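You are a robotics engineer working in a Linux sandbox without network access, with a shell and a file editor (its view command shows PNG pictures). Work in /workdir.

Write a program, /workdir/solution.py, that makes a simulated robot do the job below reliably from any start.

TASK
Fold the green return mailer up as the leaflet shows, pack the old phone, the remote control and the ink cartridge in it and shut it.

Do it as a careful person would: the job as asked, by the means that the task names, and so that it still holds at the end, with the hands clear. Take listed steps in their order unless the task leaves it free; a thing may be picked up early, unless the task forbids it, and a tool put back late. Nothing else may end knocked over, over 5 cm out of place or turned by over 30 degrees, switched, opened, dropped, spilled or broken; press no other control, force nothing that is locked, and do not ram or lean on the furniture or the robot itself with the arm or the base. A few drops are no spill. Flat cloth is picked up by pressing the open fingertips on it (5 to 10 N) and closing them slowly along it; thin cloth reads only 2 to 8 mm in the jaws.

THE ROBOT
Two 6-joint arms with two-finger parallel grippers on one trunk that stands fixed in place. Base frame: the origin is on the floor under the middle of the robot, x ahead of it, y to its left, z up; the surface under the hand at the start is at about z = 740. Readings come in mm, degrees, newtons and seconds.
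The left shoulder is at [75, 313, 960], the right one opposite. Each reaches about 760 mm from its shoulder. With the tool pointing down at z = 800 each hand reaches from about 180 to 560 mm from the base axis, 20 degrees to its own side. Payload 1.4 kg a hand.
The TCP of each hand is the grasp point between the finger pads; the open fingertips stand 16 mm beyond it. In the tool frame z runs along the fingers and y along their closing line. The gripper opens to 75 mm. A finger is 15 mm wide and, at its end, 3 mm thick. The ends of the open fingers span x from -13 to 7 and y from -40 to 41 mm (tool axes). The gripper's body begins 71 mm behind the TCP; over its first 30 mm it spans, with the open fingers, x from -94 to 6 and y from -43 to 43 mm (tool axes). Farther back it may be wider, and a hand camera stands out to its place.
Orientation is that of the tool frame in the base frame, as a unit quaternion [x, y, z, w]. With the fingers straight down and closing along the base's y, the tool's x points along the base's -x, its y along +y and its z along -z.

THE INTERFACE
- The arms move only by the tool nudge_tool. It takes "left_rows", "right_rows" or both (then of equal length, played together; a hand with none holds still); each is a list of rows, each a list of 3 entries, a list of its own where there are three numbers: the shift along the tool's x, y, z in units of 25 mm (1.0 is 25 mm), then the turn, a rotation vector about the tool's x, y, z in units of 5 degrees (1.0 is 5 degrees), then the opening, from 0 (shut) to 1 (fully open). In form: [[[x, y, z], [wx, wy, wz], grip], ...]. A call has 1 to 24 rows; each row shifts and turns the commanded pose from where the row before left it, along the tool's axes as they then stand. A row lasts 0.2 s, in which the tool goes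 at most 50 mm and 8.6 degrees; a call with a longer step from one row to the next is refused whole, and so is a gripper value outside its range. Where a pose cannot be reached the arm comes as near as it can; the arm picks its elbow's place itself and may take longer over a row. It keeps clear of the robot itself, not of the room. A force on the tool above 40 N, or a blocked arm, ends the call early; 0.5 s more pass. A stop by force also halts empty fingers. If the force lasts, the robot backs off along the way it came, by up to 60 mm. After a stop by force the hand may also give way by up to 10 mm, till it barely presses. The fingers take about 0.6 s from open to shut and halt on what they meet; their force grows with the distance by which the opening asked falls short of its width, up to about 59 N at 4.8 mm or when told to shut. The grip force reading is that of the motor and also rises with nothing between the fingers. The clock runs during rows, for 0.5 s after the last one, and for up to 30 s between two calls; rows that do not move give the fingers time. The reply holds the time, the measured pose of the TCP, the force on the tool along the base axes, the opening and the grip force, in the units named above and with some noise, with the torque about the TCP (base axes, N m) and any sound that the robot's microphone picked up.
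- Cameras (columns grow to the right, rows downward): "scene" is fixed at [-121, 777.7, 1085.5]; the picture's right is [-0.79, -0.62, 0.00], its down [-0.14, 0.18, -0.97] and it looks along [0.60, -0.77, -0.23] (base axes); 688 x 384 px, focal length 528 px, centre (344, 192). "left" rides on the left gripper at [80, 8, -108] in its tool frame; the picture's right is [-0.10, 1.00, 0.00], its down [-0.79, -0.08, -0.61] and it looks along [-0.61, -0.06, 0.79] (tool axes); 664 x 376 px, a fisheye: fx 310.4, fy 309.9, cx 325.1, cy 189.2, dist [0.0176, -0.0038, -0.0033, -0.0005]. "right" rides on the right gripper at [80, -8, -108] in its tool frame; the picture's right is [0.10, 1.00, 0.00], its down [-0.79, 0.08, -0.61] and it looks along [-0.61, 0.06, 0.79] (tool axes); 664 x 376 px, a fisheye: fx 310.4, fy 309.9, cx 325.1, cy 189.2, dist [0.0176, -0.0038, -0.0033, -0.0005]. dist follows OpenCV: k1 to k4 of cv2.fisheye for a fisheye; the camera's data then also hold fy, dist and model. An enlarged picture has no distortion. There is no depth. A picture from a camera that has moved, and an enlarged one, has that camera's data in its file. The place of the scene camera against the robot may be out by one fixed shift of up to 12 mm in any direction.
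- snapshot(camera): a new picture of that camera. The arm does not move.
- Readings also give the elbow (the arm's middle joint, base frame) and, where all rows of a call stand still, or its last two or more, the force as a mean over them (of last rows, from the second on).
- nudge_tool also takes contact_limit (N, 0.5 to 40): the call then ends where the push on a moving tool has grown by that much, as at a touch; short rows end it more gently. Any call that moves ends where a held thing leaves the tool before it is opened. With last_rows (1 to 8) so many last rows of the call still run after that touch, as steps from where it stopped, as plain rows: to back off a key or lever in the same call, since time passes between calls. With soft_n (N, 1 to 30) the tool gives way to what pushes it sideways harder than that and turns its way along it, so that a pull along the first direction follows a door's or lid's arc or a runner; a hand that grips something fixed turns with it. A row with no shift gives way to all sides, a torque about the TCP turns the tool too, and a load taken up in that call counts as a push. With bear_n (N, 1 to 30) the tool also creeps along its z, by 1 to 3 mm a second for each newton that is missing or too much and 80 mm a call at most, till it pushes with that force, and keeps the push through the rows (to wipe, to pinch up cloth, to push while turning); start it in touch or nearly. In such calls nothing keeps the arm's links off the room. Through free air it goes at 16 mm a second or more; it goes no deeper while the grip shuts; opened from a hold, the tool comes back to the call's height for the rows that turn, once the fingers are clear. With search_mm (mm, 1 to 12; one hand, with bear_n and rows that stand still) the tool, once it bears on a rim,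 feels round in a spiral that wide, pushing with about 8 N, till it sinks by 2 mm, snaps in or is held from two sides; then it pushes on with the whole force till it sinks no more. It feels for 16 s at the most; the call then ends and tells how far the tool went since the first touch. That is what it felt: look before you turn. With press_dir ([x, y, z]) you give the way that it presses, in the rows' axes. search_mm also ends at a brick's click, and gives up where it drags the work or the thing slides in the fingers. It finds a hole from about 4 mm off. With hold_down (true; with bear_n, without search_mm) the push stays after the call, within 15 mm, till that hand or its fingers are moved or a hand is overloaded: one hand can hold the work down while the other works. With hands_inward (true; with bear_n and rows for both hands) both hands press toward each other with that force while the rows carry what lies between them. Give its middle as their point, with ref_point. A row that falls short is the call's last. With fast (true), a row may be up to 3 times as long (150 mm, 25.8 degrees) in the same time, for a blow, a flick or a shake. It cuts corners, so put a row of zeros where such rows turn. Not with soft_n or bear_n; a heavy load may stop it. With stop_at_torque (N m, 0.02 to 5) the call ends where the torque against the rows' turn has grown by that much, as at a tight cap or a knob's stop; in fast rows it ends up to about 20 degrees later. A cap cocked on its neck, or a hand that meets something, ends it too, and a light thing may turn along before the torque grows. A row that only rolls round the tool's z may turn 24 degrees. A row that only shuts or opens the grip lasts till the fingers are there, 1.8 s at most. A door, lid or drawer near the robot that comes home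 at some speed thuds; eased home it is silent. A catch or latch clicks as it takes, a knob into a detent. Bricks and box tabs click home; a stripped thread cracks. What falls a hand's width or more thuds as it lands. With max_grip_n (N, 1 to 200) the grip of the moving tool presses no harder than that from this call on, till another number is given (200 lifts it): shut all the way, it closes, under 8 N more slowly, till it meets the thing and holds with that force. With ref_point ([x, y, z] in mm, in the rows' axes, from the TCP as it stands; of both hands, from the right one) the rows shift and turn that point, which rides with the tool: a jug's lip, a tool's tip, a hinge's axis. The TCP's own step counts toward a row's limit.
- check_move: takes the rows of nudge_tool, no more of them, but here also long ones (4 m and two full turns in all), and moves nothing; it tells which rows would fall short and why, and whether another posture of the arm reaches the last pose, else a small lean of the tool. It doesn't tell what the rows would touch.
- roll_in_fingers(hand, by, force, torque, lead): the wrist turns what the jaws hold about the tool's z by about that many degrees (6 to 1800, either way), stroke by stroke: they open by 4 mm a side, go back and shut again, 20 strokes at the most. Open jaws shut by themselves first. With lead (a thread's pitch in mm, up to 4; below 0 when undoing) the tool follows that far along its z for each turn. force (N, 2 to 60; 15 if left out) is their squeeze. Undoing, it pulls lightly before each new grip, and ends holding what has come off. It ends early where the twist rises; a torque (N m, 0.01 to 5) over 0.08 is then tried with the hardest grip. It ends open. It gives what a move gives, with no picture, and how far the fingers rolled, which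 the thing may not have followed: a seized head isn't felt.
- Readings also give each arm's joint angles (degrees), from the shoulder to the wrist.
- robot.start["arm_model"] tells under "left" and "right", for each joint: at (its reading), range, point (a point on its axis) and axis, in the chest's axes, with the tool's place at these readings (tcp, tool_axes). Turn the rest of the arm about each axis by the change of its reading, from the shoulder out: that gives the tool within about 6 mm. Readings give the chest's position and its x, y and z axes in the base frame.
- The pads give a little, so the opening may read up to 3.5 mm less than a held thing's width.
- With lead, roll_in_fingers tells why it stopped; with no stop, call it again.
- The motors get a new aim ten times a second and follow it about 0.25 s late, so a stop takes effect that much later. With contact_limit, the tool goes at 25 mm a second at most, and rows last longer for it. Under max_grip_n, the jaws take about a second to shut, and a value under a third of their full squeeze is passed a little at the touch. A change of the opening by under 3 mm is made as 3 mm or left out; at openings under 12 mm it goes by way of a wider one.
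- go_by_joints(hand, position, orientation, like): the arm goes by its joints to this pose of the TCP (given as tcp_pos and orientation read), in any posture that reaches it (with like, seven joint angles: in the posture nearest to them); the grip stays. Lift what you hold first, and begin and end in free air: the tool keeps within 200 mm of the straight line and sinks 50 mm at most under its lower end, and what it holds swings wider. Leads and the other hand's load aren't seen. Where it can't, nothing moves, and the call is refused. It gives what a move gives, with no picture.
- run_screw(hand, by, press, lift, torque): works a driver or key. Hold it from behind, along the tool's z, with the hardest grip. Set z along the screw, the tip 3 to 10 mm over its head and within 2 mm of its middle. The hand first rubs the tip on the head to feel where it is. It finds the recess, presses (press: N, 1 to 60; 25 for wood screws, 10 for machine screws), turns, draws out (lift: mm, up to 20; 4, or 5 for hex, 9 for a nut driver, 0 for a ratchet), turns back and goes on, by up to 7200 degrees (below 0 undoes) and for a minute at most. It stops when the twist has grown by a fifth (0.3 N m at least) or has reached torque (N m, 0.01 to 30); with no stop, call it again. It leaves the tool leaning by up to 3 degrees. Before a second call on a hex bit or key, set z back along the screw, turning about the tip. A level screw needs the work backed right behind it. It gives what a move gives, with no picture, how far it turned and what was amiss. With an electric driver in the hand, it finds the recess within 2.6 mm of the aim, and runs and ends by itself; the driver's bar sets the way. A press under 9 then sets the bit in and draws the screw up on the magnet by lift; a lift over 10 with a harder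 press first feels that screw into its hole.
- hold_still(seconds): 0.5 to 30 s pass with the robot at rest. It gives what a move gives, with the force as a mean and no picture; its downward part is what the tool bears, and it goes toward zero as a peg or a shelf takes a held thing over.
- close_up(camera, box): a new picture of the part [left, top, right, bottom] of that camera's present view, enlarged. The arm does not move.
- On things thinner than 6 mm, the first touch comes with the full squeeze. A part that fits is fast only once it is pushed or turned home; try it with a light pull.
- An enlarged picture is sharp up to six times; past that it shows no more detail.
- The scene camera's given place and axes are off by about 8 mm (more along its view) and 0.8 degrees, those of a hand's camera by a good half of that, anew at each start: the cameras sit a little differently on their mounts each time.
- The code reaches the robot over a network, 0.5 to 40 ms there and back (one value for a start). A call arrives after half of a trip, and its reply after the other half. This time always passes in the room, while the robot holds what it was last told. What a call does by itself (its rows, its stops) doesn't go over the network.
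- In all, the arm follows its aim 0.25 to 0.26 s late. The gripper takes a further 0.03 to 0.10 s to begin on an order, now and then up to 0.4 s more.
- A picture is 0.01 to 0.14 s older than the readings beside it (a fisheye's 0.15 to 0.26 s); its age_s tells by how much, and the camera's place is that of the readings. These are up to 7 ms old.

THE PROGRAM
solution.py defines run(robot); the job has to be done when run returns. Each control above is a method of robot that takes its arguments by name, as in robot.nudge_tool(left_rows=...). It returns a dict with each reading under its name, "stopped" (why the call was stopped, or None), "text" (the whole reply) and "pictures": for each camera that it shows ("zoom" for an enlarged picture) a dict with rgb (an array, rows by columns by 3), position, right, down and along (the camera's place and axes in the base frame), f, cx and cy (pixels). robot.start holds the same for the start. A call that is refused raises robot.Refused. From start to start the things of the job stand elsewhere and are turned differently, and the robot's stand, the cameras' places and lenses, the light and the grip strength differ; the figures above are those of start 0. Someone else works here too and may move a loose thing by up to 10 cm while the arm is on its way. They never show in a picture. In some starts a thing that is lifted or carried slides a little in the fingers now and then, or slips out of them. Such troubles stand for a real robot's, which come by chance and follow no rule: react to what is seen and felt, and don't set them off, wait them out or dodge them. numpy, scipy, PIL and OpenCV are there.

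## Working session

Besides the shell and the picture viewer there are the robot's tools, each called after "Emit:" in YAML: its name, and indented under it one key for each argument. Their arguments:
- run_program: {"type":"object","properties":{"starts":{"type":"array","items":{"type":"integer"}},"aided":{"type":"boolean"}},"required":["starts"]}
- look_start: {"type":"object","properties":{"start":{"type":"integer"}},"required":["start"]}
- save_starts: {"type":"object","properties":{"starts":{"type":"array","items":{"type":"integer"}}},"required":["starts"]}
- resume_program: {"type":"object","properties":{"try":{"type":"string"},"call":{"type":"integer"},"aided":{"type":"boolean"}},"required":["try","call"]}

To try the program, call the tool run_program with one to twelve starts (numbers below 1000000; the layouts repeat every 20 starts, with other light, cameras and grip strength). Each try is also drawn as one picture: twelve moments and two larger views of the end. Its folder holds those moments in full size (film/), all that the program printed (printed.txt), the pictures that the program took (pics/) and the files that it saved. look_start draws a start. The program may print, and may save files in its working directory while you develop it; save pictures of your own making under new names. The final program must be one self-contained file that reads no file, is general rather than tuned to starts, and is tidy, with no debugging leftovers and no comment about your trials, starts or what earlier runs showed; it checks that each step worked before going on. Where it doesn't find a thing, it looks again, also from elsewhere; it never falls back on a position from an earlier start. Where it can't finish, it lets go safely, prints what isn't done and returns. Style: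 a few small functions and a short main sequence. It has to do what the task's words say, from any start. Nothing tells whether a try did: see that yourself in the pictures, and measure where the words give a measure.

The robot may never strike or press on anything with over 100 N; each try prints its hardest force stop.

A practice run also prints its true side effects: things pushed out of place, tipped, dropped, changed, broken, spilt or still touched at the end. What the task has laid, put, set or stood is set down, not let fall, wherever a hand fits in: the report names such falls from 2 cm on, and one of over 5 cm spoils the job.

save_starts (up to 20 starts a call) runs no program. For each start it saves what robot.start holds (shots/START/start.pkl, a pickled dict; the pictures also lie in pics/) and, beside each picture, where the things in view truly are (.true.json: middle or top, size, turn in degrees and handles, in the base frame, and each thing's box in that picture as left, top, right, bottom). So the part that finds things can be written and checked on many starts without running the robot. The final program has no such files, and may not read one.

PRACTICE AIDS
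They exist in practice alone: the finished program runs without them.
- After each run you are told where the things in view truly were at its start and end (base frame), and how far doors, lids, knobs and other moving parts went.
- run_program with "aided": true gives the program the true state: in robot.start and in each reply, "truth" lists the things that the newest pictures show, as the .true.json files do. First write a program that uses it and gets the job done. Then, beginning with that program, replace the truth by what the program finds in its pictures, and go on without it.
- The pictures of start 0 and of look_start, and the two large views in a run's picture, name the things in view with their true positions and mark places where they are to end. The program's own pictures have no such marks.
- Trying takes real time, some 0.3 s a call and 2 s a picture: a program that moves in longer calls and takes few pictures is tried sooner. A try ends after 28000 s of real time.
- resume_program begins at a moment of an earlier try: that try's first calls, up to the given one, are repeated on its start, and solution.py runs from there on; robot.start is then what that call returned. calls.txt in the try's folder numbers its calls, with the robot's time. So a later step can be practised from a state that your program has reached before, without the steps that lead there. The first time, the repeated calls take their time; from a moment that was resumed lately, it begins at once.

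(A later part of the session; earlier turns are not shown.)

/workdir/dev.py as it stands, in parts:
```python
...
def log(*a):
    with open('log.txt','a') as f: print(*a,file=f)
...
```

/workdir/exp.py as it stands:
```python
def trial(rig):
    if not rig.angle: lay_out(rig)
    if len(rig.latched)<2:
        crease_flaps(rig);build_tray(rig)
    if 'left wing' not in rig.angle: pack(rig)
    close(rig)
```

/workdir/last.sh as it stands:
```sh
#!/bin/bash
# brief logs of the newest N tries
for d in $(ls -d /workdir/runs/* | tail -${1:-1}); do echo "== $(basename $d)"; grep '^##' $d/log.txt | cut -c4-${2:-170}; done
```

Emit:
run_program:
  starts: [25,32,36]
  aided: true

```text
start 25: the program ran to its end; ended at 878 s after 601 calls; force stops 0; side effects: return box is still touched; return box front is still touched; return box right roll is still touched; picture: runs/073_start25/film.png
truly, at the start (base frame, mm): green return mailer middle [303.0, 58.0, 741.0], turned -92.0 degrees; old phone middle [527.0, -242.0, 748.0], turned -64.0 degrees; green return mailer inside top [307.0, 57.0, 743.0], turned -92.0 degrees; remote control middle [517.0, 308.0, 748.0], turned -3.0 degrees; ink cartridge middle [599.0, 212.0, 748.0], turned -90.0 degrees; green return mailer right outer wall middle [298.0, -77.0, 741.0], turned to -0.0 degrees (shut 90.0, open 0.0); green return mailer right wall top middle [297.0, -117.0, 741.0], turned to 0.0 degrees (shut 90.0, open 0.0); green return mailer right back ear middle [390.0, -66.0, 741.0], turned to 0.0 degrees (shut 90.0, open 0.0); green return mailer right inner wall middle [295.0, -156.0, 741.0], turned to 0.0 degrees (shut 90.0, open 0.0); green return mailer right front ear middle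 [207.0, -59.0, 741.0], turned to -0.0 degrees (shut 90.0, open 0.0); green return mailer back wall middle [397.0, 54.0, 741.0], turned to -0.0 degrees (shut 90.0, open 0.0); green return mailer right lid wing middle [483.0, -63.0, 741.0], turned to 0.0 degrees (shut 90.0, open 0.0); green return mailer left wall top middle [310.0, 232.0, 741.0], turned to 0.0 degrees (shut 90.0, open 0.0); green return mailer front wall middle [211.0, 61.0, 741.0], turned to -0.0 degrees (shut 90.0, open 0.0); green return mailer left inner wall middle [311.0, 271.0, 741.0], turned to 0.0 degrees (shut 90.0, open 0.0); green return mailer left outer wall middle [308.0, 192.0, 741.0], turned to -0.0 degrees (shut 90.0, open 0.0)
truly, at the end (base frame, mm): green return mailer middle [361.0, 21.0, 764.0], turned -86.0 degrees; old phone middle [527.0, -242.0, 748.0], turned -64.0 degrees; green return mailer inside top [365.0, 21.0, 766.0], turned -86.0 degrees; remote control middle [517.0, 308.0, 748.0], turned -3.0 degrees; ink cartridge middle [599.0, 212.0, 748.0], turned -90.0 degrees; green return mailer right outer wall middle [368.0, -83.0, 777.0], turned to 89.6 degrees (shut 90.0, open 0.0); green return mailer right front ear middle [335.0, -82.0, 778.0], turned to 89.5 degrees (shut 90.0, open 0.0); green return mailer right inner wall middle [368.0, -76.0, 779.0], turned to 91.2 degrees (shut 90.0, open 0.0); green return mailer right back ear middle [400.0, -77.0, 777.0], turned to 89.5 degrees (shut 90.0, open 0.0); green return mailer right wall top middle [369.0, -89.0, 813.0], turned to 88.2 degrees (shut 90.0, open 0.0); green return mailer front wall middle [303.0, 8.0, 799.0], turned to 86.3 degrees (shut 90.0, open 0.0); green return mailer right lid wing middle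 [430.0, -115.0, 861.0], turned to -0.2 degrees (shut 90.0, open 0.0); green return mailer back wall middle [418.0, 16.0, 800.0], turned to 89.1 degrees (shut 90.0, open 0.0); green return mailer lid middle [422.0, -5.0, 889.0], turned to -0.5 degrees (shut 90.0, open 0.0); green return mailer left lid wing middle [414.0, 106.0, 915.0], turned to -1.2 degrees (shut 90.0, open 0.0); green return mailer left inner wall middle [355.0, 100.0, 824.0], turned to 103.6 degrees (shut 90.0, open 0.0)
truly, parts that move: green return mailer right outer wall turns from 90 (shut) to 0 (open) degrees: -0 at the start, -0.1 to 90.4 on the way, 89.6 at the end; green return mailer right wall top turns from 90 (shut) to 0 (open) degrees: 0 at the start, -1.2 to 89.3 on the way, 88.2 at the end; green return mailer right back ear turns from 90 (shut) to 0 (open) degrees: 0 at the start, -0.1 to 153.5 on the way, 89.5 at the end; green return mailer right inner wall turns from 90 (shut) to 0 (open) degrees: 0 at the start, -0.1 to 139.5 on the way, 91.2 at the end; green return mailer right front ear turns from 90 (shut) to 0 (open) degrees: -0 at the start, -5.8 to 150.3 on the way, 89.5 at the end; green return mailer back wall turns from 90 (shut) to 0 (open) degrees: -0 at the start, -0.1 to 90.3 on the way, 89.1 at the end; green return mailer right lid wing turns from 90 (shut) to 0 (open) degrees: 0 at the start, -0.2 to 0.6 on the way, -0.2 at the end; green return mailer left wall top turns from 90 (shut) to 0 (open) degrees: 0 at the start, -0.5 to 81.4 on the way, 75.8 at the end

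start 32: the program ran to its end; ended at 215 s after 197 calls; force stops 0; side effects: none; picture: runs/073_start32/film.png
truly, at the start (base frame, mm): green return mailer middle [249.0, 7.0, 741.0], turned -91.0 degrees; old phone middle [491.0, -282.0, 748.0], turned 36.0 degrees; green return mailer inside top [253.0, 7.0, 743.0], turned -91.0 degrees; remote control middle [571.0, 182.0, 748.0], turned -111.0 degrees; ink cartridge middle [495.0, 278.0, 748.0], turned 58.0 degrees; green return mailer right back ear middle [338.0, -114.0, 741.0], turned to 0.0 degrees (shut 90.0, open 0.0); green return mailer left back ear middle [342.0, 126.0, 741.0], turned to 0.0 degrees (shut 90.0, open 0.0); green return mailer right outer wall middle [246.0, -128.0, 741.0], turned to -0.0 degrees (shut 90.0, open 0.0); green return mailer right wall top middle [245.0, -167.0, 741.0], turned to 0.0 degrees (shut 90.0, open 0.0); green return mailer left wall top middle [252.0, 182.0, 741.0], turned to 0.0 degrees (shut 90.0, open 0.0); green return mailer left inner wall middle [252.0, 221.0, 741.0], turned to 0.0 degrees (shut 90.0, open 0.0); green return mailer left outer wall middle [251.0, 142.0, 741.0], turned to -0.0 degrees (shut 90.0, open 0.0); green return mailer left lid wing middle [434.0, 118.0, 741.0], turned to 0.0 degrees (shut 90.0, open 0.0); green return mailer right inner wall middle [245.0, -207.0, 741.0], turned to 0.0 degrees (shut 90.0, open 0.0); green return mailer right lid wing middle [430.0, -110.0, 741.0], turned to 0.0 degrees (shut 90.0, open 0.0); green return mailer back wall middle [342.0, 6.0, 741.0], turned to -0.0 degrees (shut 90.0, open 0.0)
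truly, at the end (base frame, mm): green return mailer middle [332.0, -32.0, 742.0], turned -90.0 degrees; old phone middle [491.0, -282.0, 748.0], turned 36.0 degrees; green return mailer inside top [336.0, -32.0, 743.0], turned -90.0 degrees; remote control middle [571.0, 182.0, 748.0], turned -111.0 degrees; ink cartridge middle [495.0, 278.0, 748.0], turned 58.0 degrees; green return mailer left inner wall middle [333.0, 182.0, 742.0], turned to -0.0 degrees (shut 90.0, open 0.0); green return mailer right inner wall middle [330.0, -246.0, 742.0], turned to -0.0 degrees (shut 90.0, open 0.0); green return mailer left wall top middle [333.0, 142.0, 742.0], turned to 0.3 degrees (shut 90.0, open 0.0); green return mailer right wall top middle [330.0, -207.0, 742.0], turned to 0.4 degrees (shut 90.0, open 0.0); green return mailer left outer wall middle [333.0, 103.0, 741.0], turned to -0.0 degrees (shut 90.0, open 0.0); green return mailer right outer wall middle [331.0, -167.0, 742.0], turned to -0.0 degrees (shut 90.0, open 0.0); green return mailer left front ear middle [241.0, 89.0, 742.0], turned to 0.0 degrees (shut 90.0, open 0.0); green return mailer right front ear middle [239.0, -152.0, 742.0], turned to 0.0 degrees (shut 90.0, open 0.0); green return mailer left back ear middle [424.0, 87.0, 742.0], turned to 0.1 degrees (shut 90.0, open 0.0); green return mailer right back ear middle [422.0, -153.0, 742.0], turned to 0.0 degrees (shut 90.0, open 0.0); green return mailer left lid wing middle [516.0, 80.0, 742.0], turned to 0.0 degrees (shut 90.0, open 0.0)
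truly, parts that move: green return mailer right back ear turns from 90 (shut) to 0 (open) degrees: 0 at the start, 0 to 0.1 on the way, 0 at the end; green return mailer left back ear turns from 90 (shut) to 0 (open) degrees: 0 at the start, 0 to 0.1 on the way, 0.1 at the end; green return mailer right outer wall turns from 90 (shut) to 0 (open) degrees: -0 at the start, -0 to -0 on the way, -0 at the end; green return mailer right wall top turns from 90 (shut) to 0 (open) degrees: 0 at the start, 0 to 0.4 on the way, 0.4 at the end; green return mailer left wall top turns from 90 (shut) to 0 (open) degrees: 0 at the start, 0 to 0.3 on the way, 0.3 at the end; green return mailer left inner wall turns from 90 (shut) to 0 (open) degrees: 0 at the start, 0 to 0 on the way, -0 at the end; green return mailer left outer wall turns from 90 (shut) to 0 (open) degrees: -0 at the start, -0 to -0 on the way, -0 at the end; green return mailer left lid wing turns from 90 (shut) to 0 (open) degrees: 0 at the start, 0 to 0 on the way, 0 at the end

start 36: the program ran to its end; ended at 168 s after 144 calls; force stops 0; side effects: none; picture: runs/073_start36/film.png
truly, at the start (base frame, mm): green return mailer middle [374.0, -157.0, 741.0], turned -74.0 degrees; old phone middle [514.0, -398.0, 748.0], turned 128.0 degrees; green return mailer inside top [378.0, -155.0, 743.0], turned -74.0 degrees; remote control middle [582.0, 76.0, 748.0], turned 66.0 degrees; ink cartridge middle [478.0, 102.0, 748.0], turned -3.0 degrees; green return mailer right front ear middle [318.0, -297.0, 741.0], turned to -0.0 degrees (shut 90.0, open 0.0); green return mailer front wall middle [285.0, -181.0, 741.0], turned to -0.0 degrees (shut 90.0, open 0.0); green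 return mailer right outer wall middle [411.0, -287.0, 741.0], turned to -0.0 degrees (shut 90.0, open 0.0); green return mailer right wall top middle [421.0, -325.0, 741.0], turned to 0.0 degrees (shut 90.0, open 0.0); green return mailer right inner wall middle [432.0, -363.0, 741.0], turned to 0.0 degrees (shut 90.0, open 0.0); green return mailer right back ear middle [495.0, -248.0, 741.0], turned to 0.0 degrees (shut 90.0, open 0.0); green return mailer left front ear middle [254.0, -65.0, 741.0], turned to -0.0 degrees (shut 90.0, open 0.0); green return mailer back wall middle [464.0, -132.0, 741.0], turned to -0.0 degrees (shut 90.0, open 0.0); green return mailer left outer wall middle [338.0, -27.0, 741.0], turned to -0.0 degrees (shut 90.0, open 0.0); green return mailer left wall top middle [328.0, 12.0, 741.0], turned to 0.0 degrees (shut 90.0, open 0.0); green return mailer left back ear middle [430.0, -16.0, 741.0], turned to 0.0 degrees (shut 90.0, open 0.0)
truly, at the end (base frame, mm): green return mailer middle [335.0, -75.0, 742.0], turned -90.0 degrees; old phone middle [514.0, -398.0, 748.0], turned 128.0 degrees; green return mailer inside top [339.0, -75.0, 743.0], turned -90.0 degrees; remote control middle [584.0, 79.0, 748.0], turned 63.0 degrees; ink cartridge middle [477.0, 104.0, 748.0], turned -3.0 degrees; green return mailer front wall middle [243.0, -75.0, 742.0], turned to 0.0 degrees (shut 90.0, open 0.0); green return mailer right front ear middle [244.0, -195.0, 742.0], turned to 0.1 degrees (shut 90.0, open 0.0); green return mailer right outer wall middle [335.0, -210.0, 742.0], turned to 0.0 degrees (shut 90.0, open 0.0); green return mailer back wall middle [429.0, -75.0, 742.0], turned to -0.0 degrees (shut 90.0, open 0.0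); green return mailer right wall top middle [335.0, -250.0, 742.0], turned to 0.2 degrees (shut 90.0, open 0.0); green return mailer right back ear middle [427.0, -195.0, 742.0], turned to 0.0 degrees (shut 90.0, open 0.0); green return mailer left front ear middle [244.0, 45.0, 742.0], turned to 0.0 degrees (shut 90.0, open 0.0); green return mailer right inner wall middle [335.0, -289.0, 742.0], turned to -0.0 degrees (shut 90.0, open 0.0); green return mailer left outer wall middle [335.0, 60.0, 742.0], turned to 0.0 degrees (shut 90.0, open 0.0); green return mailer left back ear middle [427.0, 45.0, 742.0], turned to 0.1 degrees (shut 90.0, open 0.0); green return mailer left inner wall middle [335.0, 139.0, 742.0], turned to -0.0 degrees (shut 90.0, open 0.0)
truly, parts that move: green return mailer right front ear turns from 90 (shut) to 0 (open) degrees: -0 at the start, -0 to 0.1 on the way, 0.1 at the end; green return mailer front wall turns from 90 (shut) to 0 (open) degrees: -0 at the start, -0 to -0 on the way, 0 at the end; green return mailer right outer wall turns from 90 (shut) to 0 (open) degrees: -0 at the start, -0 to 0.1 on the way, 0 at the end; green return mailer right wall top turns from 90 (shut) to 0 (open) degrees: 0 at the start, 0 to 0.2 on the way, 0.2 at the end; green return mailer right inner wall turns from 90 (shut) to 0 (open) degrees: 0 at the start, 0 to 0 on the way, -0 at the end; green return mailer right back ear turns from 90 (shut) to 0 (open) degrees: 0 at the start, 0 to 0 on the way, 0 at the end; green return mailer left front ear turns from 90 (shut) to 0 (open) degrees: -0 at the start, -0 to -0 on the way, 0 at the end; green return mailer back wall turns from 90 (shut) to 0 (open) degrees: -0 at the start, -0 to -0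 on the way, -0 at the end
```

```bash
cd /workdir && ./last.sh 3 150
```

```text
== 073_start25
survey n8 [294 57 -3] off [-8.7 -1.2 -0.9] max 2.6 rms 0.88 tips 1.3
plan [348.   0.] edge 380
57 lay_out [337 8 0] e-0.3,-0.8,0.5 q0.98 
79 lay_out [344 3 0] e-0.7,-0.7,0.0 q0.98 
survey n16 [343 3 0] off [-10.5  -2.6  -1. ] max 4.5 rms 1.25 tips 2.0
225 crease_flaps [343 5 -1] e-0.5,1.0,-0.0 q0.98 F=83/82
285 crease_flaps [342 5 -1] e0.5,-0.5,-0.0 q0.98 lbe=88/88
347 crease_flaps [342 8 -1] e0.4,1.5,-0.0 q0.98 rbe=91/88
397 crease_flaps [339 7 0] e-0.1,0.4,-0.0 q0.98 
448 crease_flaps [337 7 -1] e0.9,0.9,-0.0 q0.98 
SAY curling the left side: the flap did not come up
484 crease_flaps [337 8 0] e0.4,0.9,0.5 q0.98 lo=0/0 li=-2/0
SAY curling the left side: the flap did not come up
517 crease_flaps [337 9 0] e0.9,-0.1,0.5 q0.98 lo=-1/0 li=0/0
579 crease_flaps [338 6 0] e0.5,1.4,-0.0 q0.97 lo=25/25 li=35/33
644 crease_flaps [337 11 0] e0.9,-0.1,0.5 q0.96 ro=33/26 ri=12/33
684 build_side<build_tray [360 13 -1] e-0.4,-0.2,1.0 q0.93 lo=23/24 li=34/33 ro=30/25 ri=14/33
! roll<build_side ['stopped in row 8 (left hand): the held thing left the tool; the commanded pose is now the ']
! roll<build_side ['stopped in row 3 (left hand): the held thing left the tool; the commanded pose is now the ']
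! hold<roll ['stopped in row 3 (left hand): the held thing left the tool; the commanded pose is now the ']
741 build_tray [375 19 -6] e-1.5,1.0,-1.0 q0.93 B=90/90 lo=108/90 li=100/99 ro=30/24 ri=12/32
756 build_side<build_tray [378 21 -6] e3.1,5.0,-0.5 q0.91 ro=20/24 ri=37/32 lo=96/90
! hold<roll ['stopped in row 2 (right hand): the held thing left the tool; the commanded pose is now the']
SAY rolling the right side: the tabs did not click
812 build_tray [343 13 2] e3.6,0.9,0.5 q0.96 B=90/89 ro=48/51 ri=107/77
827 build_side<build_tray [344 12 2] e3.7,0.9,0.5 q0.93 ro=48/51 ri=128/77
! latch<build_side ['right hand out of reach, approached as far as the arm can: row 2 (row 2: the arm would mee']
SAY rolling the right side: a move was cut short: row 2 (row 2: the arm would meet the robot's body; short by 3.0 mm and 1.0 degrees)
! let_go<back_off ['right hand out of reach, approached as far as the arm can: row 1 (row 1: the arm would mee']
! let_go<back_off ['right hand out of reach, approached as far as the arm can: row 1 (row 1: the arm would mee']
! let_go<back_off ['right hand out of reach, approached as far as the arm can: row 1 (row 1: the arm would mee']
! park<track ['right hand out of reach, approached as far as the arm can: row 1 (row 1: the arm would mee']
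878 build_tray [344 12 2] e-6.5,-5.9,-1.5 q0.93 ro=48/90 ri=128/91 B=90/89 lt=80/76
FAILED a move was cut short: row 1 (row 1: the arm would meet the robot's body; short by 43.0 mm and 1.0 degrees) [('build_tray', 1157), ('attempt'
== 073_start32
survey n8 [251 9 0] off [1.8 2.  0.7] max 2.7 rms 0.81 tips 0.8
plan [340. -32.] edge 340
60 lay_out [325 -26 0] e1.6,-0.9,-0.5 q0.96 
83 lay_out [334 -31 0] e0.0,-2.0,-0.5 q0.96 
survey n15 [333 -30 0] off [1.5 2.2 0.3] max 4.4 rms 1.29 tips 1.6
! prise<start ['right hand out of reach, approached as far as the arm can: row 2 (row 2: the arm would mee']
SAY folding the front wall: a move was cut short: row 2 (row 2: the arm would meet the robot's body; short by 10.0 mm and 0.0 degrees)
! let_go<back_off ['right hand out of reach, approached as far as the arm can: row 1 (row 1: the arm would mee']
152 crease_flaps [334 -29 0] e1.0,1.0,0.0 q0.96 F=0/0
! prise<start ['right hand out of reach, approached as far as the arm can: row 2 (row 2: the arm would mee']
SAY folding the front wall: a move was cut short: row 2 (row 2: the arm would meet the robot's body; short by 5.0 mm and 1.0 degrees)
172 crease_flaps [334 -30 0] e1.0,0.0,0.0 q0.96 F=-0/0
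! prise<start ['right hand out of reach, approached as far as the arm can: row 3 (row 3: the arm would mee']
SAY folding the front wall: a move was cut short: row 3 (row 3: the arm would meet the robot's body; short by 5.0 mm and 1.0 degrees)
193 crease_flaps [334 -30 0] e0.5,0.0,0.0 q0.96 F=-2/0
! prise<start ['right hand out of reach, approached as far as the arm can: row 1 (row 1: the arm would mee']
SAY folding the front wall: a move was cut short: row 1 (row 1: the arm would meet the robot's body; short by 5.0 mm and 1.0 degrees)
214 crease_flaps [335 -30 0] e1.5,0.0,0.0 q0.96 F=-2/0
FAILED folding the front wall [('crease_flaps', 1054), ('attempt', 754), ('check', 23)]
== 073_start36
survey n8 [378 -148 17] off [4.5 8.8 1.2] max 3.6 rms 1.06 tips 1.0
plan [336. -64.] edge 244
59 lay_out [341 -80 3] e-2.5,-1.8,-0.0 q0.97 
81 lay_out [338 -68 1] e-1.2,-0.7,-0.0 q0.98 
survey n15 [336 -66 2] off [-0.5  9.   1.7] max 5.7 rms 1.59 tips 1.7
SAY folding the front wall: the flap did not come up
168 crease_flaps [336 -66 2] e2.0,0.1,0.0 q0.98 
FAILED the right hand cannot reach [ 296. -107.  890.] [('crease_flaps', 1054), ('attempt', 753), ('track', 1545)]
```

```bash
cd /workdir && sed -i 's/^grep/grep/' last.sh; L() { awk -v a=$2 -v b=$3 '$1+0>=a && $1+0<=b && $1!="##"' runs/$1*/log.txt | cut -c1-${4:-130}; }; L 073_start25 452 470; echo; L 073_start25 520 545; echo; L 073_start36 140 168; echo; L 073_start32 128 145
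```

```text
454 approach<prise L[2 220 69] o[-3 1 -2] w74.9 
456 prise<start L[1 219 6] o[-4 0 -1] w74.9 
457 hold<settle L[4 219 6] o[-2 0 -1] w74.9 R[-14 -251 219] o[-1 0 -1] w74.9 
458 settle<prise L[6 220 7] o[0 1 0] w74.9 
459 settle<prise L[6 218 7] o[0 -1 0] w74.9 
460 settle<prise L[5 220 6] o[-1 1 -1] w74.9 
461 settle<prise L[6 218 7] o[0 -1 0] w74.9 
462 prise<start L[6 218 1] o[0 0 1] w74.9 
464 prise<start L[6 220 0] o[0 1 -1] w74.9 f[2 -1 18] 
470 squeeze<prise L[6 219 0] o[0 0 -1] w72.3 f[-1 1 20] 

522 approach<prise L[-4 222 70] o[-9 3 -1] w73.0 
524 prise<start L[1 220 7] o[-5 1 0] w73.0 
525 hold<settle L[3 219 6] o[-3 0 -1] w73.0 R[-15 -253 220] o[0 0 0] w74.9 
526 settle<prise L[5 219 5] o[-1 0 -2] w73.0 
527 settle<prise L[7 220 8] o[1 1 1] w73.0 
528 settle<prise L[6 219 7] o[0 0 0] w73.0 
529 prise<start L[4 219 1] o[-2 1 1] w73.0 
530 prise<start L[3 220 0] o[-3 2 -1] w73.0 f[-1 0 19] 
536 squeeze<prise L[3 220 0] o[-3 2 -1] w70.4 f[-2 2 20] 
538 prise<start L[4 221 0] o[-2 4 -1] w70.4 f[-1 1 18] 
539 prise<start L[4 219 3] o[-2 2 -1] w64.6 f[-3 3 16] li=4
542 prise<start L[5 208 23] o[-1 1 2] w64.3 f[-4 4 18] li=36
543 prise<start L[7 208 28] o[1 0 4] w57.3 li=13
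544 hold<prise L[7 208 29] o[1 0 5] w74.9 

140 hold<mark L[-12 250 219] o[-1 1 1] w75.0 R[-23 -250 218] o[1 0 0] w74.6 
142 approach<prise R[-106 -45 70] o[-6 -6 -1] w74.6 
144 prise<start R[-103 -43 6] o[-4 -4 -1] w74.6 
145 hold<settle L[-12 250 219] o[-1 0 1] w75.0 R[-101 -40 6] o[-2 -1 -1] w74.6 
146 settle<prise R[-100 -39 7] o[0 0 0] w74.6 
147 prise<start R[-100 -38 2] o[-1 1 2] w74.5 
148 prise<start R[-100 -38 2] o[-1 1 1] w74.5 f[0 0 22] 
154 squeeze<prise R[-101 -38 2] o[-2 1 1] w72.2 f[-1 0 22] 
156 prise<start R[-98 -38 2] o[0 1 1] w65.2 f[-2 -1 19] box=[335 -75 742 0 0] cart=[478 104 748 87 0]
157 prise<start R[-94 -38 5] o[0 1 1] w57.5 f[-4 -1 19] 
160 prise<start R[-88 -37 18] o[-2 2 1] w56.8 f[-4 -2 18] 
162 let_go<back_off R[-90 -39 21] o[-3 0 3] w57.5 
163 hold<let_go R[-96 -39 26] o[-9 0 9] w74.8 
164 let_go<back_off R[-49 -38 72] o[1 1 -5] w75.0 
165 let_go<back_off R[-51 -40 74] o[-2 -2 3] w75.0 
166 hold<let_go R[-51 -40 75] o[-2 -2 3] w75.0 
167 let_go<back_off R[-50 -40 75] o[0 0 0] w75.0 
168 hold<let_go R[-50 -40 75] o[0 0 0] w75.0 

129 tour<survey R[-76 -22 108] o[-2 -3 -2] w75.0 
130 hold<tour L[-14 249 219] o[-1 -1 -1] w75.0 R[-75 -21 108] o[-1 -2 -2] w75.0 
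132 tour<survey R[70 -105 117] o[4 -6 -2] w75.0 
133 hold<tour L[-14 249 219] o[-1 -1 -1] w75.0 R[63 -105 120] o[-2 -5 0] w75.0 
134 park<tour R[65 -104 132] o[0 -5 -4] w75.0 
135 park<tour R[-16 -247 222] o[-1 2 2] w75.0 
142 hold<mark L[-13 248 218] o[0 -1 -1] w75.0 R[-17 -249 220] o[-2 1 1] w75.0 
144 approach<prise R[-104 -44 72] o[-5 -5 1] w75.0 
145 prise<start R[-104 -43 58] o[0 0 0] w75.0 
```

```bash
cd /workdir && cat > L.sh <<'E'
#!/bin/bash
awk -v a=$2 -v b=$3 '$1+0>=a && $1+0<=b && $1!="##"' /workdir/runs/$1*/log.txt | grep -v '^[0-9]* hold<\(settle\|mark\|tour\)' | grep "${5:-.}" | cut -c1-${4:-130}
E
chmod +x L.sh; for r in 072_start25 073_start25; do grep -E '^[0-9]+ (prise|squeeze)<(start|prise)' runs/$r/log.txt | grep ' f\[' | awk '{printf "%s ",$1; for(i=3;i<=NF;i++) if($i ~ /^w/ || $i ~ /^(F|l..?|r..?)=/) printf "%s ",$i; if($2 ~ /squeeze/) printf "(%s %s %s %s %s %s) ",$3,$4,$5,$6,$7,$8; printf "| "; if(NR%5==0) print ""}'; done; ./L.sh 073_start25 700 790 140 | grep -v settle
```

```text
155 w74.2 | 161 w72.0 (L[-100 37 2] o[-1 -2 1]) | 163 w67.2 | 164 w62.7 F=5 | 167 w62.4 F=33 | 
240 w57.0 | 247 w45.4 (L[85 130 0] o[-3 3 -2]) | 248 w45.4 | 249 w45.4 lbe=6 | 252 w45.1 lbe=34 | 
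301 w56.0 | 307 w47.0 (R[83 -128 0] o[-4 -2 -3]) | 308 w47.0 | 310 w47.0 rbe=6 | 313 w46.7 rbe=34 | 
464 w74.9 | 470 w72.3 (L[6 219 0] o[0 0 -1]) | 471 w69.1 | 473 w56.0 | 476 w55.4 | 
498 w73.9 | 504 w71.4 (L[5 219 0] o[-1 1 -1]) | 505 w71.4 | 507 w55.0 | 510 w54.4 | 
530 w73.0 | 536 w70.4 (L[3 220 0] o[-3 2 -1]) | 538 w70.4 | 539 w64.6 li=4 | 542 w64.3 li=36 | 
595 w74.9 | 601 w69.1 (R[3 -221 -1] o[-3 -1 -1]) | 603 w67.5 | 604 w67.5 ri=6 | 607 w67.2 ri=37 | 
700 roll<build_side L[0 71 55] o[0 0 0] w55.0 box=[372 14 741 -1 0] lt=7 li=109
700 roll<build_side L[1 73 55] o[0 -1 -1] w55.0 
702 roll<build_side L[-2 73 42] o[-2 -3 -2] w45.8 box=[371 12 742 0 0] rbe=90 li=127
704 roll<build_side L[-2 76 33] o[-2 -4 0] w39.0 lt=11 li=135
705 roll<build_side L[0 81 25] o[0 0 0] w27.8 lt=32 li=128
706 roll<build_side L[0 82 24] o[0 -4 3] w27.8 
707 roll<build_side L[1 82 23] o[0 -10 1] w27.5 
708 hold<roll L[1 89 22] o[0 0 0] w11.5 lt=55 li=122
710 latch<build_side L[10 91 21] o[-5 -3 2] w11.2 box=[376 14 742 -2 0] rbe=88 lt=57
712 squeeze<latch L[11 93 21] o[-4 -2 2] w9.0 lt=60 li=120
713 latch<build_side L[12 94 17] o[-3 0 5] w9.0 f[-5 1 20] lt=63 li=117
714 hold<latch L[12 94 16] o[-3 0 5] w9.0 f[-3 1 20] R[42 -99 44] o[-5 -4 2] w1.9 
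715 latch<build_side L[11 94 15] o[-4 0 3] w9.0 f[-5 2 27] lt=67 li=113
716 hold<latch L[11 94 15] o[-4 0 3] w9.0 f[-4 1 28] R[42 -99 44] o[-5 -4 2] w1.9 
717 latch<build_side L[9 95 11] o[-6 1 0] w9.0 f[-3 0 28] lt=70 li=110
718 hold<latch L[9 95 11] o[-6 1 0] w9.0 f[-4 0 28] R[42 -99 44] o[-5 -4 2] w1.9 
719 latch<build_side L[7 96 9] o[-8 2 -2] w9.0 f[-4 0 29] lt=72 li=108
720 hold<latch L[7 96 9] o[-8 2 -2] w9.3 f[-4 1 30] R[42 -99 44] o[-5 -4 2] w1.9 
721 latch<build_side L[7 96 9] o[-8 1 -3] w9.3 f[-5 0 30] lt=75 li=105
721 hold<latch L[7 96 8] o[-7 2 -3] w9.3 f[-6 0 31] R[42 -99 44] o[-5 -4 2] w1.9 lt=78 li=102
722 latch<build_side L[6 97 7] o[-9 2 -4] w9.3 f[-4 -1 32] lt=80 li=100 click, click
723 hold<latch L[6 97 7] o[-9 2 -4] w9.3 f[-4 -1 33] R[42 -99 44] o[-5 -4 2] w1.9 
725 latch<build_side L[13 94 18] o[-2 -1 -2] w9.3 
726 let_go<latch L[13 94 18] o[-2 -1 -2] w9.3 
727 hold<let_go L[14 94 20] o[-1 -1 0] w27.2 
728 let_go<latch L[-32 91 91] o[2 -3 1] w27.2 
729 park<let_go L[-28 88 142] o[5 -7 5] w27.2 
732 park<let_go L[-41 250 218] o[3 1 -2] w74.9 F=88
734 let_go<build_side R[51 -95 52] o[4 -1 10] w1.9 box=[388 19 749 -3 3]
735 hold<let_go R[53 -93 54] o[6 1 12] w19.8 box=[388 20 741 -3 0] ro=24
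737 let_go<build_side R[0 -82 120] o[14 12 19] w19.8 
738 park<let_go R[-2 -86 163] o[13 8 23] w19.8 
741 park<let_go R[-35 -249 223] o[0 0 3] w74.9 
748 approach<pinch L[-32 96 74] o[-7 1 -4] w34.9 
752 pinch<build_side L[7 96 27] o[-3 1 -2] w34.9 
755 squeeze<pinch L[11 94 29] o[1 -1 -1] w9.0 box=[385 19 742 -5 0]
756 build_side<build_tray L[10 93 28] o[0 -1 -2] w9.0 
761 roll<build_side R[-10 -255 37] o[-10 0 -4] w62.1 
763 roll<build_side R[-6 -212 41] o[-6 3 0] w62.1 ro=29
764 roll<build_side R[-4 -188 58] o[-5 2 1] w62.1 ro=45 ri=37
766 roll<build_side R[-1 -136 80] o[-2 2 1] w62.1 ro=75 ri=41
768 roll<build_side R[-1 -109 84] o[-1 4 4] w62.1 ro=90 rbe=90
769 roll<build_side R[1 -86 82] o[1 6 7] w62.1 rt=9 ri=60
770 roll<build_side R[4 -75 73] o[3 1 6] w62.1 box=[387 21 741 -5 0] rt=12 ri=74
772 roll<build_side R[3 -73 57] o[3 0 1] w55.0 rt=10 ri=104
773 roll<build_side R[2 -75 44] o[2 0 0] w48.3 ri=123
775 roll<build_side R[1 -80 31] o[1 0 -1] w38.1 box=[387 24 741 -6 0] rt=8 ri=140
776 roll<build_side R[1 -85 26] o[1 1 6] w28.8 rt=22 ri=136
777 roll<build_side R[2 -85 26] o[2 7 4] w28.5 
779 hold<roll R[2 -93 25] o[0 0 0] w10.6 rt=55 ri=122
781 latch<build_side R[9 -94 22] o[-6 0 3] w11.8 box=[389 23 742 -5 0]
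782 squeeze<latch R[9 -94 22] o[-6 0 3] w11.8 
784 latch<build_side R[9 -96 16] o[-5 -1 4] w9.0 f[-3 -3 19] rt=60 ri=119
784 hold<latch L[10 95 29] o[3 2 0] w9.0 R[9 -96 16] o[-5 -1 4] w9.0 f[-4 -2 18] 
786 latch<build_side R[9 -96 14] o[-6 -1 3] w9.0 f[-4 -2 25] rt=63 ri=117
786 hold<latch L[10 95 29] o[3 2 0] w9.0 R[9 -96 14] o[-6 -1 3] w9.0 f[-4 -1 25] rt=64 ri=116
788 latch<build_side R[7 -97 12] o[-7 -2 1] w8.6 f[-4 0 28] rt=66 ri=113
789 hold<latch L[10 95 29] o[3 2 0] w9.0 R[8 -97 12] o[-7 -2 1] w8.6 f[-3 0 27] 
790 latch<build_side R[6 -98 9] o[-9 -4 -3] w8.6 f[-3 -1 29] 
790 hold<latch L[10 95 29] o[3 2 0] w9.0 R[6 -98 9] o[-9 -4 -3] w8.6 f[-4 -1 29] 
```

```bash
cd /workdir && wc -l geo.py arm.py eye.py card.py moves.py table.py fold.py tray.py things.py lid.py dev.py exp.py && cat b.sh && cat geo.py arm.py
```

```text
   96 geo.py
  265 arm.py
  157 eye.py
  115 card.py
  132 moves.py
  118 table.py
  175 fold.py
  112 tray.py
  175 things.py
  107 lid.py
  126 dev.py
    6 exp.py
 1584 total
#!/bin/bash
cd /workdir && python3 build.py geo.py arm.py eye.py card.py moves.py table.py fold.py tray.py things.py lid.py dev.py exp.py && python3 -c "import ast;ast.parse(open('solution.py').read())"
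import itertools
import re

import cv2
import numpy as np
from scipy.spatial.transform import Rotation

# ---------------------------------------------------------------- geometry

X, Y, Z = np.eye(3)
DOWN = np.diag([-1.0, 1.0, -1.0])
TABLE = 740.0
HANDS = ("left", "right")
SIDE = {"left": 1, "right": -1}


class Failed(Exception):
    """A step did not work and cannot be put right."""


def check(condition, trouble):
    if not condition:
        raise Failed(trouble)


def unit(v):
    v = np.asarray(v, float)
    return v / np.linalg.norm(v)


def rot(axis, degrees):
    return cv2.Rodrigues(unit(axis) * np.radians(degrees))[0]


def rotvec(R):
    return np.degrees(Rotation.from_matrix(R).as_rotvec())


def frame(R=np.eye(3), p=(0, 0, 0)):
    T = np.eye(4)
    T[:3, :3], T[:3, 3] = R, p
    return T


def inv(T):
    return frame(T[:3, :3].T, -T[:3, :3].T @ T[:3, 3])


def apply(T, points):
    return np.asarray(points, float) @ T[:3, :3].T + T[:3, 3]


def hinge(point, axis, degrees):
    R = rot(axis, degrees)
    return frame(R, point - R @ np.asarray(point, float))


def twist(x):
    return frame(Rotation.from_rotvec(np.radians(x[3:6])).as_matrix(), x[:3])


def gap(A, B):
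    """Shift and turn that lead from pose A to pose B, in the outer frame."""
    return np.r_[B[:3, 3] - A[:3, 3], rotvec(B[:3, :3] @ A[:3, :3].T)]


def blend(A, B, t):
    d = gap(A, B) * t
    return frame(twist(d)[:3, :3] @ A[:3, :3], A[:3, 3] + d[:3])


def planar(x, y, yaw, z=TABLE):
    return frame(rot(Z, yaw), (x, y, z))


def heading(T):
    return np.degrees(np.arctan2(T[1, 0], T[0, 0]))


def square(axes):
    u, _, vt = np.linalg.svd(np.array(axes, float).T)
    return u @ vt


def minimise(misses, x, soft, rounds):
    """Gauss-Newton that discounts misses beyond `soft`: the best x, its misses and its covariance."""
    x = np.array(x, float)
    for _ in range(rounds):
        r = misses(x)
        J = np.array([(misses(x + d) - r) / 0.01 for d in 0.01 * np.eye(len(x))]).T
        for _ in range(4):
            weighted = J.T / (1 + (r / soft) ** 2)
            step = -np.linalg.solve(weighted @ J, weighted @ r)
            x, r = x + step, r + J @ step
    return x, misses(x), np.linalg.inv(weighted @ J)

from geo import *
# -------------------------------------------------------------------- arms

JOINTS = [0, 1, 3, 4, 5, 6]
FRICTION = np.array([0.37, 0.3, 0.83, 0.6, 0.65, 0.6])  # degrees that an unloaded joint trails its aim
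LOAD_FRICTION = np.array([0, 0.72, 0, 1.2, 0, 0])
STIFFNESS = np.array([80, 80, 80, 10, 10, 10]) * 1000 * np.radians(1) ** 2  # N mm for a degree of lag and of turn
TIP = 16.0


class Arm:
    """Kinematics of one arm, with the errors of its joints and of its camera's mount."""

    def __init__(self, start, name):
        model, chest = start["arm_model"][name], np.array(start["chest position"])
        self.name = name
        self.home = np.array(model["at"])[JOINTS]
        self.range = np.array(model["range"])[JOINTS]
        self.points = np.array(model["point"])[JOINTS] + chest
        self.axes = np.array([unit(model["axis"][j]) for j in JOINTS])
        self.cross = [np.cross(np.eye(3), a) for a in self.axes]
        self.tool = frame(square(model["tool_axes"]), model["tcp"] + chest)
        self.q = self.home
        self.read(start)
        self.given_mount = inv(self.fk(self.q)) @ camera_pose(start["pictures"][name])
        self.set_errors(np.zeros(18))
        self.grip, self.pusher, self.trim, self.clear = 1.0, TIP * Z, np.eye(4), None
        self.restart()

    def set_errors(self, errors):
        self.errors = errors
        self.offset, self.shift, self.sag = errors[:6], errors[6:9], errors[9:12]
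        self.mount = frame(twist(errors[12:])[:3, :3] @ self.given_mount[:3, :3],
                           self.given_mount[:3, 3] + errors[12:15])

    def read(self, reply):
        pose = frame(Rotation.from_quat(reply[self.name + "_orientation"]).as_matrix(),
                     reply[self.name + "_tcp_pos"])
        self.q = self.ik(pose, np.array(reply[self.name + "_joint angles"])[JOINTS], -5)[0]
        self.width = reply[self.name + "_gripper_width"]
        self.force = np.array(reply[self.name + "_ft_force"])

    def restart(self):
        """Take the present posture as the commanded one."""
        self.aim, self.lead, self.push = self.q, np.zeros(6), np.zeros(3)
        self.command = self.fk(self.q)

    def chain(self, q):
        R, p, points, axes = np.eye(3), np.zeros(3), [], []
        for point, axis, K, t in zip(self.points, self.axes, self.cross, np.radians(q - self.home)):
            points.append(R @ point + p)
            axes.append(R @ axis)
            R = R @ (np.eye(3) + np.sin(t) * K + (1 - np.cos(t)) * K @ K)
            p = points[-1] - R @ point
        return frame(R, p) @ self.tool, np.array(points), np.array(axes)

    def fk(self, q):
        return self.chain(q)[0]

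    def jacobian(self, q):
        T, points, axes = self.chain(q)
        return T, np.vstack([np.radians(np.cross(axes, T[:3, 3] - points).T), axes.T])

    def ik(self, pose, q, margin=0.0):
        weight = np.array([1, 1, 1, 3, 3, 3.0])
        for _ in range(40):
            T, J = self.jacobian(q)
            miss, J = gap(T, pose) * weight, J * weight[:, None]
            if np.linalg.norm(miss) < 0.03:
                break
            step = np.linalg.solve(J.T @ J + 0.02 * np.eye(6), J.T @ miss)
            q = np.clip(q + step * min(1, 20 / np.abs(step).max()),
                        self.range[:, 0] + margin, self.range[:, 1] - margin)
        return q, np.linalg.norm(miss)

    def load(self, q):
        """Each joint's lever on the hand's weight, in units of 300 mm."""
        T, points, axes = self.chain(q)
        return (np.cross(apply(T, (-38, 0, -110)) - points, -Z / 300) * axes).sum(1)

    def friction(self, q):
        return FRICTION + LOAD_FRICTION * np.abs(self.load(q))

    def bend(self, q):
        """True joint angles less the read ones."""
        return self.offset + np.r_[0, self.sag, 0, 0] * self.load(q)

    def true(self, q):
        return frame(p=self.shift) @ self.fk(q + self.bend(q))

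    def solve(self, pose, q):
        """Joint readings at which the tool truly stands at the pose, and by how much it misses."""
        miss = 0
        for _ in range(2):
            bend = self.bend(q)
            q, miss = self.ik(frame(p=-self.shift) @ pose, q + bend, -4)
            q = q - bend
        kept = np.clip(q, self.range[:, 0] + 2.5, self.range[:, 1] - 2.5)
        return kept, miss + 4 * np.abs(kept - q).sum()

    @property
    def pose(self):
        return self.true(self.q)

    @property
    def goal(self):
        return self.true(self.aim)

    def row(self, aim, lead, grip):
        """The next row toward the given joint aim, and the pose that it commands."""
        T, J = self.jacobian(aim)
        effort = np.r_[self.push, np.radians(np.cross(T[:3, :3] @ self.pusher, self.push))] @ J
        target = self.fk(aim + lead + effort / STIFFNESS)
        step = gap(self.command, target)
        part = min(1, 48 / (np.linalg.norm(step[:3]) + 1e-9), 8.3 / (np.linalg.norm(step[3:]) + 1e-9))
        back = self.command[:3, :3].T
        self.command = blend(self.command, target, part)
        self.aim, self.lead, self.grip, self.arrived = aim, lead, grip, part == 1
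        row = [(back @ step[:3] * part / 25).tolist(), (back @ step[3:] * part / 5).tolist(), float(grip)]
        return row, self.command

    def lead_for(self, aim):
        """The lead that overcomes each joint's friction on the way to the aim."""
        friction = self.friction(aim)
        return np.clip(self.lead + 8 * (aim - self.aim), -friction, friction)


def camera_pose(picture):
    return frame(square([picture["right"], picture["down"], picture["along"]]), picture["position"])


def steps(start, poses, speed):
    """Poses at most `speed` mm apart along a path through the given ones."""
    path = []
    for pose in poses:
        d = gap(start, pose)
        n = int(np.ceil(max(np.linalg.norm(d[:3]) / speed, np.linalg.norm(d[3:]) / min(7, speed / 2), 1e-6)))
        path += [blend(start, pose, (i + 1) / n) for i in range(n)]
        start = pose
    return path


class Rig:
    """The robot: moves in true poses, and keeps what is known of the mailer."""

    def __init__(self, robot):
        self.robot = robot
        self.arms = {name: Arm(robot.start, name) for name in HANDS}
        self.heard = []
        self.box, self.angle, self.latched, self.edge = planar(340, 0, 0), {}, set(), None

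    def __getitem__(self, name):
        return self.arms[name]

    def send(self, rows, **options):
        """Send rows, each with the pose that it commands; if a slip of the grip ends them, tell at which."""
        for first in range(0, len(next(iter(rows.values()))), 24):
            self.reply = reply = self.robot.nudge_tool(
                **{name + "_rows": [row for row, _ in r[first:first + 24]] for name, r in rows.items()}, **options)
            self.heard += [str(reply[key]) for key in reply if "sound" in key or "hear" in key]
            for arm in self.arms.values():
                arm.read(reply)
            short = [str(reply[key]) for key in reply if "out of reach" in key]
            if reply["stopped"] or short:
                at = re.search(r"row (\d+)", str(short or reply["text"]))
                at = first + (int(at[1]) - 1 if at else 0)
                for name, r in rows.items():
                    if reply["stopped"]:
                        self[name].restart()
                    else:
                        self[name].aim, self[name].command = self[name].q, blend(r[max(at - 1, 0)][1], r[at][1], 0.5)
                if "held thing left" not in str(reply["stopped"]):
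                    raise Failed("a move was cut short: %s" % (reply["stopped"] or short[0]))
                return at

    def play(self, paths, grips, pushes):
        """Play paths of equal length, one pose to a row, while the pushes change evenly to the given ones."""
        plans, rows, stages = {name: [] for name in paths}, {name: [] for name in paths}, []
        pushes = {name: pushes.get(name, self[name].push) for name in paths}
        for name, path in paths.items():
            q = self[name].aim
            for pose in path:
                q, miss = self[name].solve(pose, q)
                if miss > 8:
                    raise Failed("the %s hand cannot reach %s" % (name, pose[:3, 3].round()))
                plans[name].append(q)
        for done, aims in enumerate(zip(*plans.values())):
            for name, push in pushes.items():
                self[name].push = self[name].push + (push - self[name].push) / (len(plans[name]) - done)
            leads = [self[name].lead_for(aim) for name, aim in zip(plans, aims)]
            while not stages or stages[-1] < done or not all(self[name].arrived for name in plans):
                stages.append(done)
                for name, aim, lead in zip(plans, aims, leads):
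                    rows[name].append(self[name].row(aim, lead, grips.get(name, self[name].grip)))
        at = self.send(rows)
        if at is not None:
            self.play({name: path[stages[at]:] for name, path in paths.items()}, grips, pushes)

    def move(self, speed=25, grips={}, pushes={}, **ways):
        """Move one hand or both, each to a pose or through a list of poses; both arrive together."""
        paths = {name: steps(self[name].goal, way if isinstance(way, list) else [way], speed)
                 for name, way in ways.items()}
        count = max(map(len, paths.values()))
        for name, path in paths.items():
            path = [self[name].goal] + path
            at = np.arange(1, count + 1) * (len(path) - 1) / count
            paths[name] = [blend(path[min(int(t), len(path) - 2)], path[min(int(t), len(path) - 2) + 1],
                                 t - min(int(t), len(path) - 2)) for t in at]
        self.play(paths, grips, pushes)

    def bear(self, **pushes):
        """Change the forces with which hands push, where they are."""
        self.move(pushes=pushes, **{name: [self[name].goal] * 3 for name in pushes})

    def hold(self, count=1, **grips):
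        """Stand still for some rows, with new openings if any are given."""
        self.send({name: [self[name].row(self[name].aim, self[name].lead, grips.get(name, self[name].grip))
                          for _ in range(count)] for name in grips or HANDS})

    def squeeze(self, name, force, grip=0):
        """Shut the fingers on what lies between them with that force."""
        arm = self[name]
        self.send({name: [arm.row(arm.aim, arm.lead, grip) for _ in range(4)]}, max_grip_n=force)

    def settle(self, *names, within=0.8, tries=5):
        """In free air: work each joint up to its aim."""
        before = {name: np.inf for name in names}
        self.hold(1)
        for _ in range(tries):
            rows = {}
            for name in names:
                arm = self[name]
                off = gap(arm.pose, arm.goal)
                if np.linalg.norm(off[:3]) > within or np.linalg.norm(off[3:]) > within:
                    miss, friction = arm.aim - arm.q, arm.friction(arm.q)
                    stuck = np.abs(arm.q - before[name]) < 0.02
                    lead = np.where(miss * arm.lead > 0, arm.lead + miss + 0.15 * stuck * friction * np.sign(miss),
                                    0.85 * friction * np.sign(miss))
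                    lead = np.clip(np.where(np.abs(miss) > 0.06 + 0.1 * (np.arange(6) > 2), lead, arm.lead), -3, 3)
                    rows[name], before[name] = [arm.row(arm.aim, lead, arm.grip) for _ in range(3)], arm.q
            if not rows:
                return
            self.send(rows)

    def anchor(self, name):
        """In free air: command the aim outright, since stops and opening a grip shift the commanded pose."""
        arm = self[name]
        arm.command, arm.lead, arm.push = arm.fk(arm.aim), np.zeros(6), np.zeros(3)
        arm.read(self.robot.go_by_joints(hand=name, position=arm.command[:3, 3].tolist(),
                                         orientation=Rotation.from_matrix(arm.command[:3, :3]).as_quat().tolist(),
                                         like=np.insert(arm.aim, 2, 0).tolist()))

    def look(self, name):
        """A picture of a hand's camera, with the joint readings that belong to it."""
        picture = self.robot.snapshot(camera=name)["pictures"][name]
        arm = self[name]
        picture["hand"] = name
        picture["q"] = arm.ik(camera_pose(picture) @ inv(arm.given_mount), arm.q, -5)[0]
        picture["into"], picture["clear"] = arm.trim @ inv(self.camera(picture)), arm.clear
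        return picture

    def camera(self, picture):
        arm = self[picture["hand"]]
        return arm.true(picture["q"]) @ arm.mount
```

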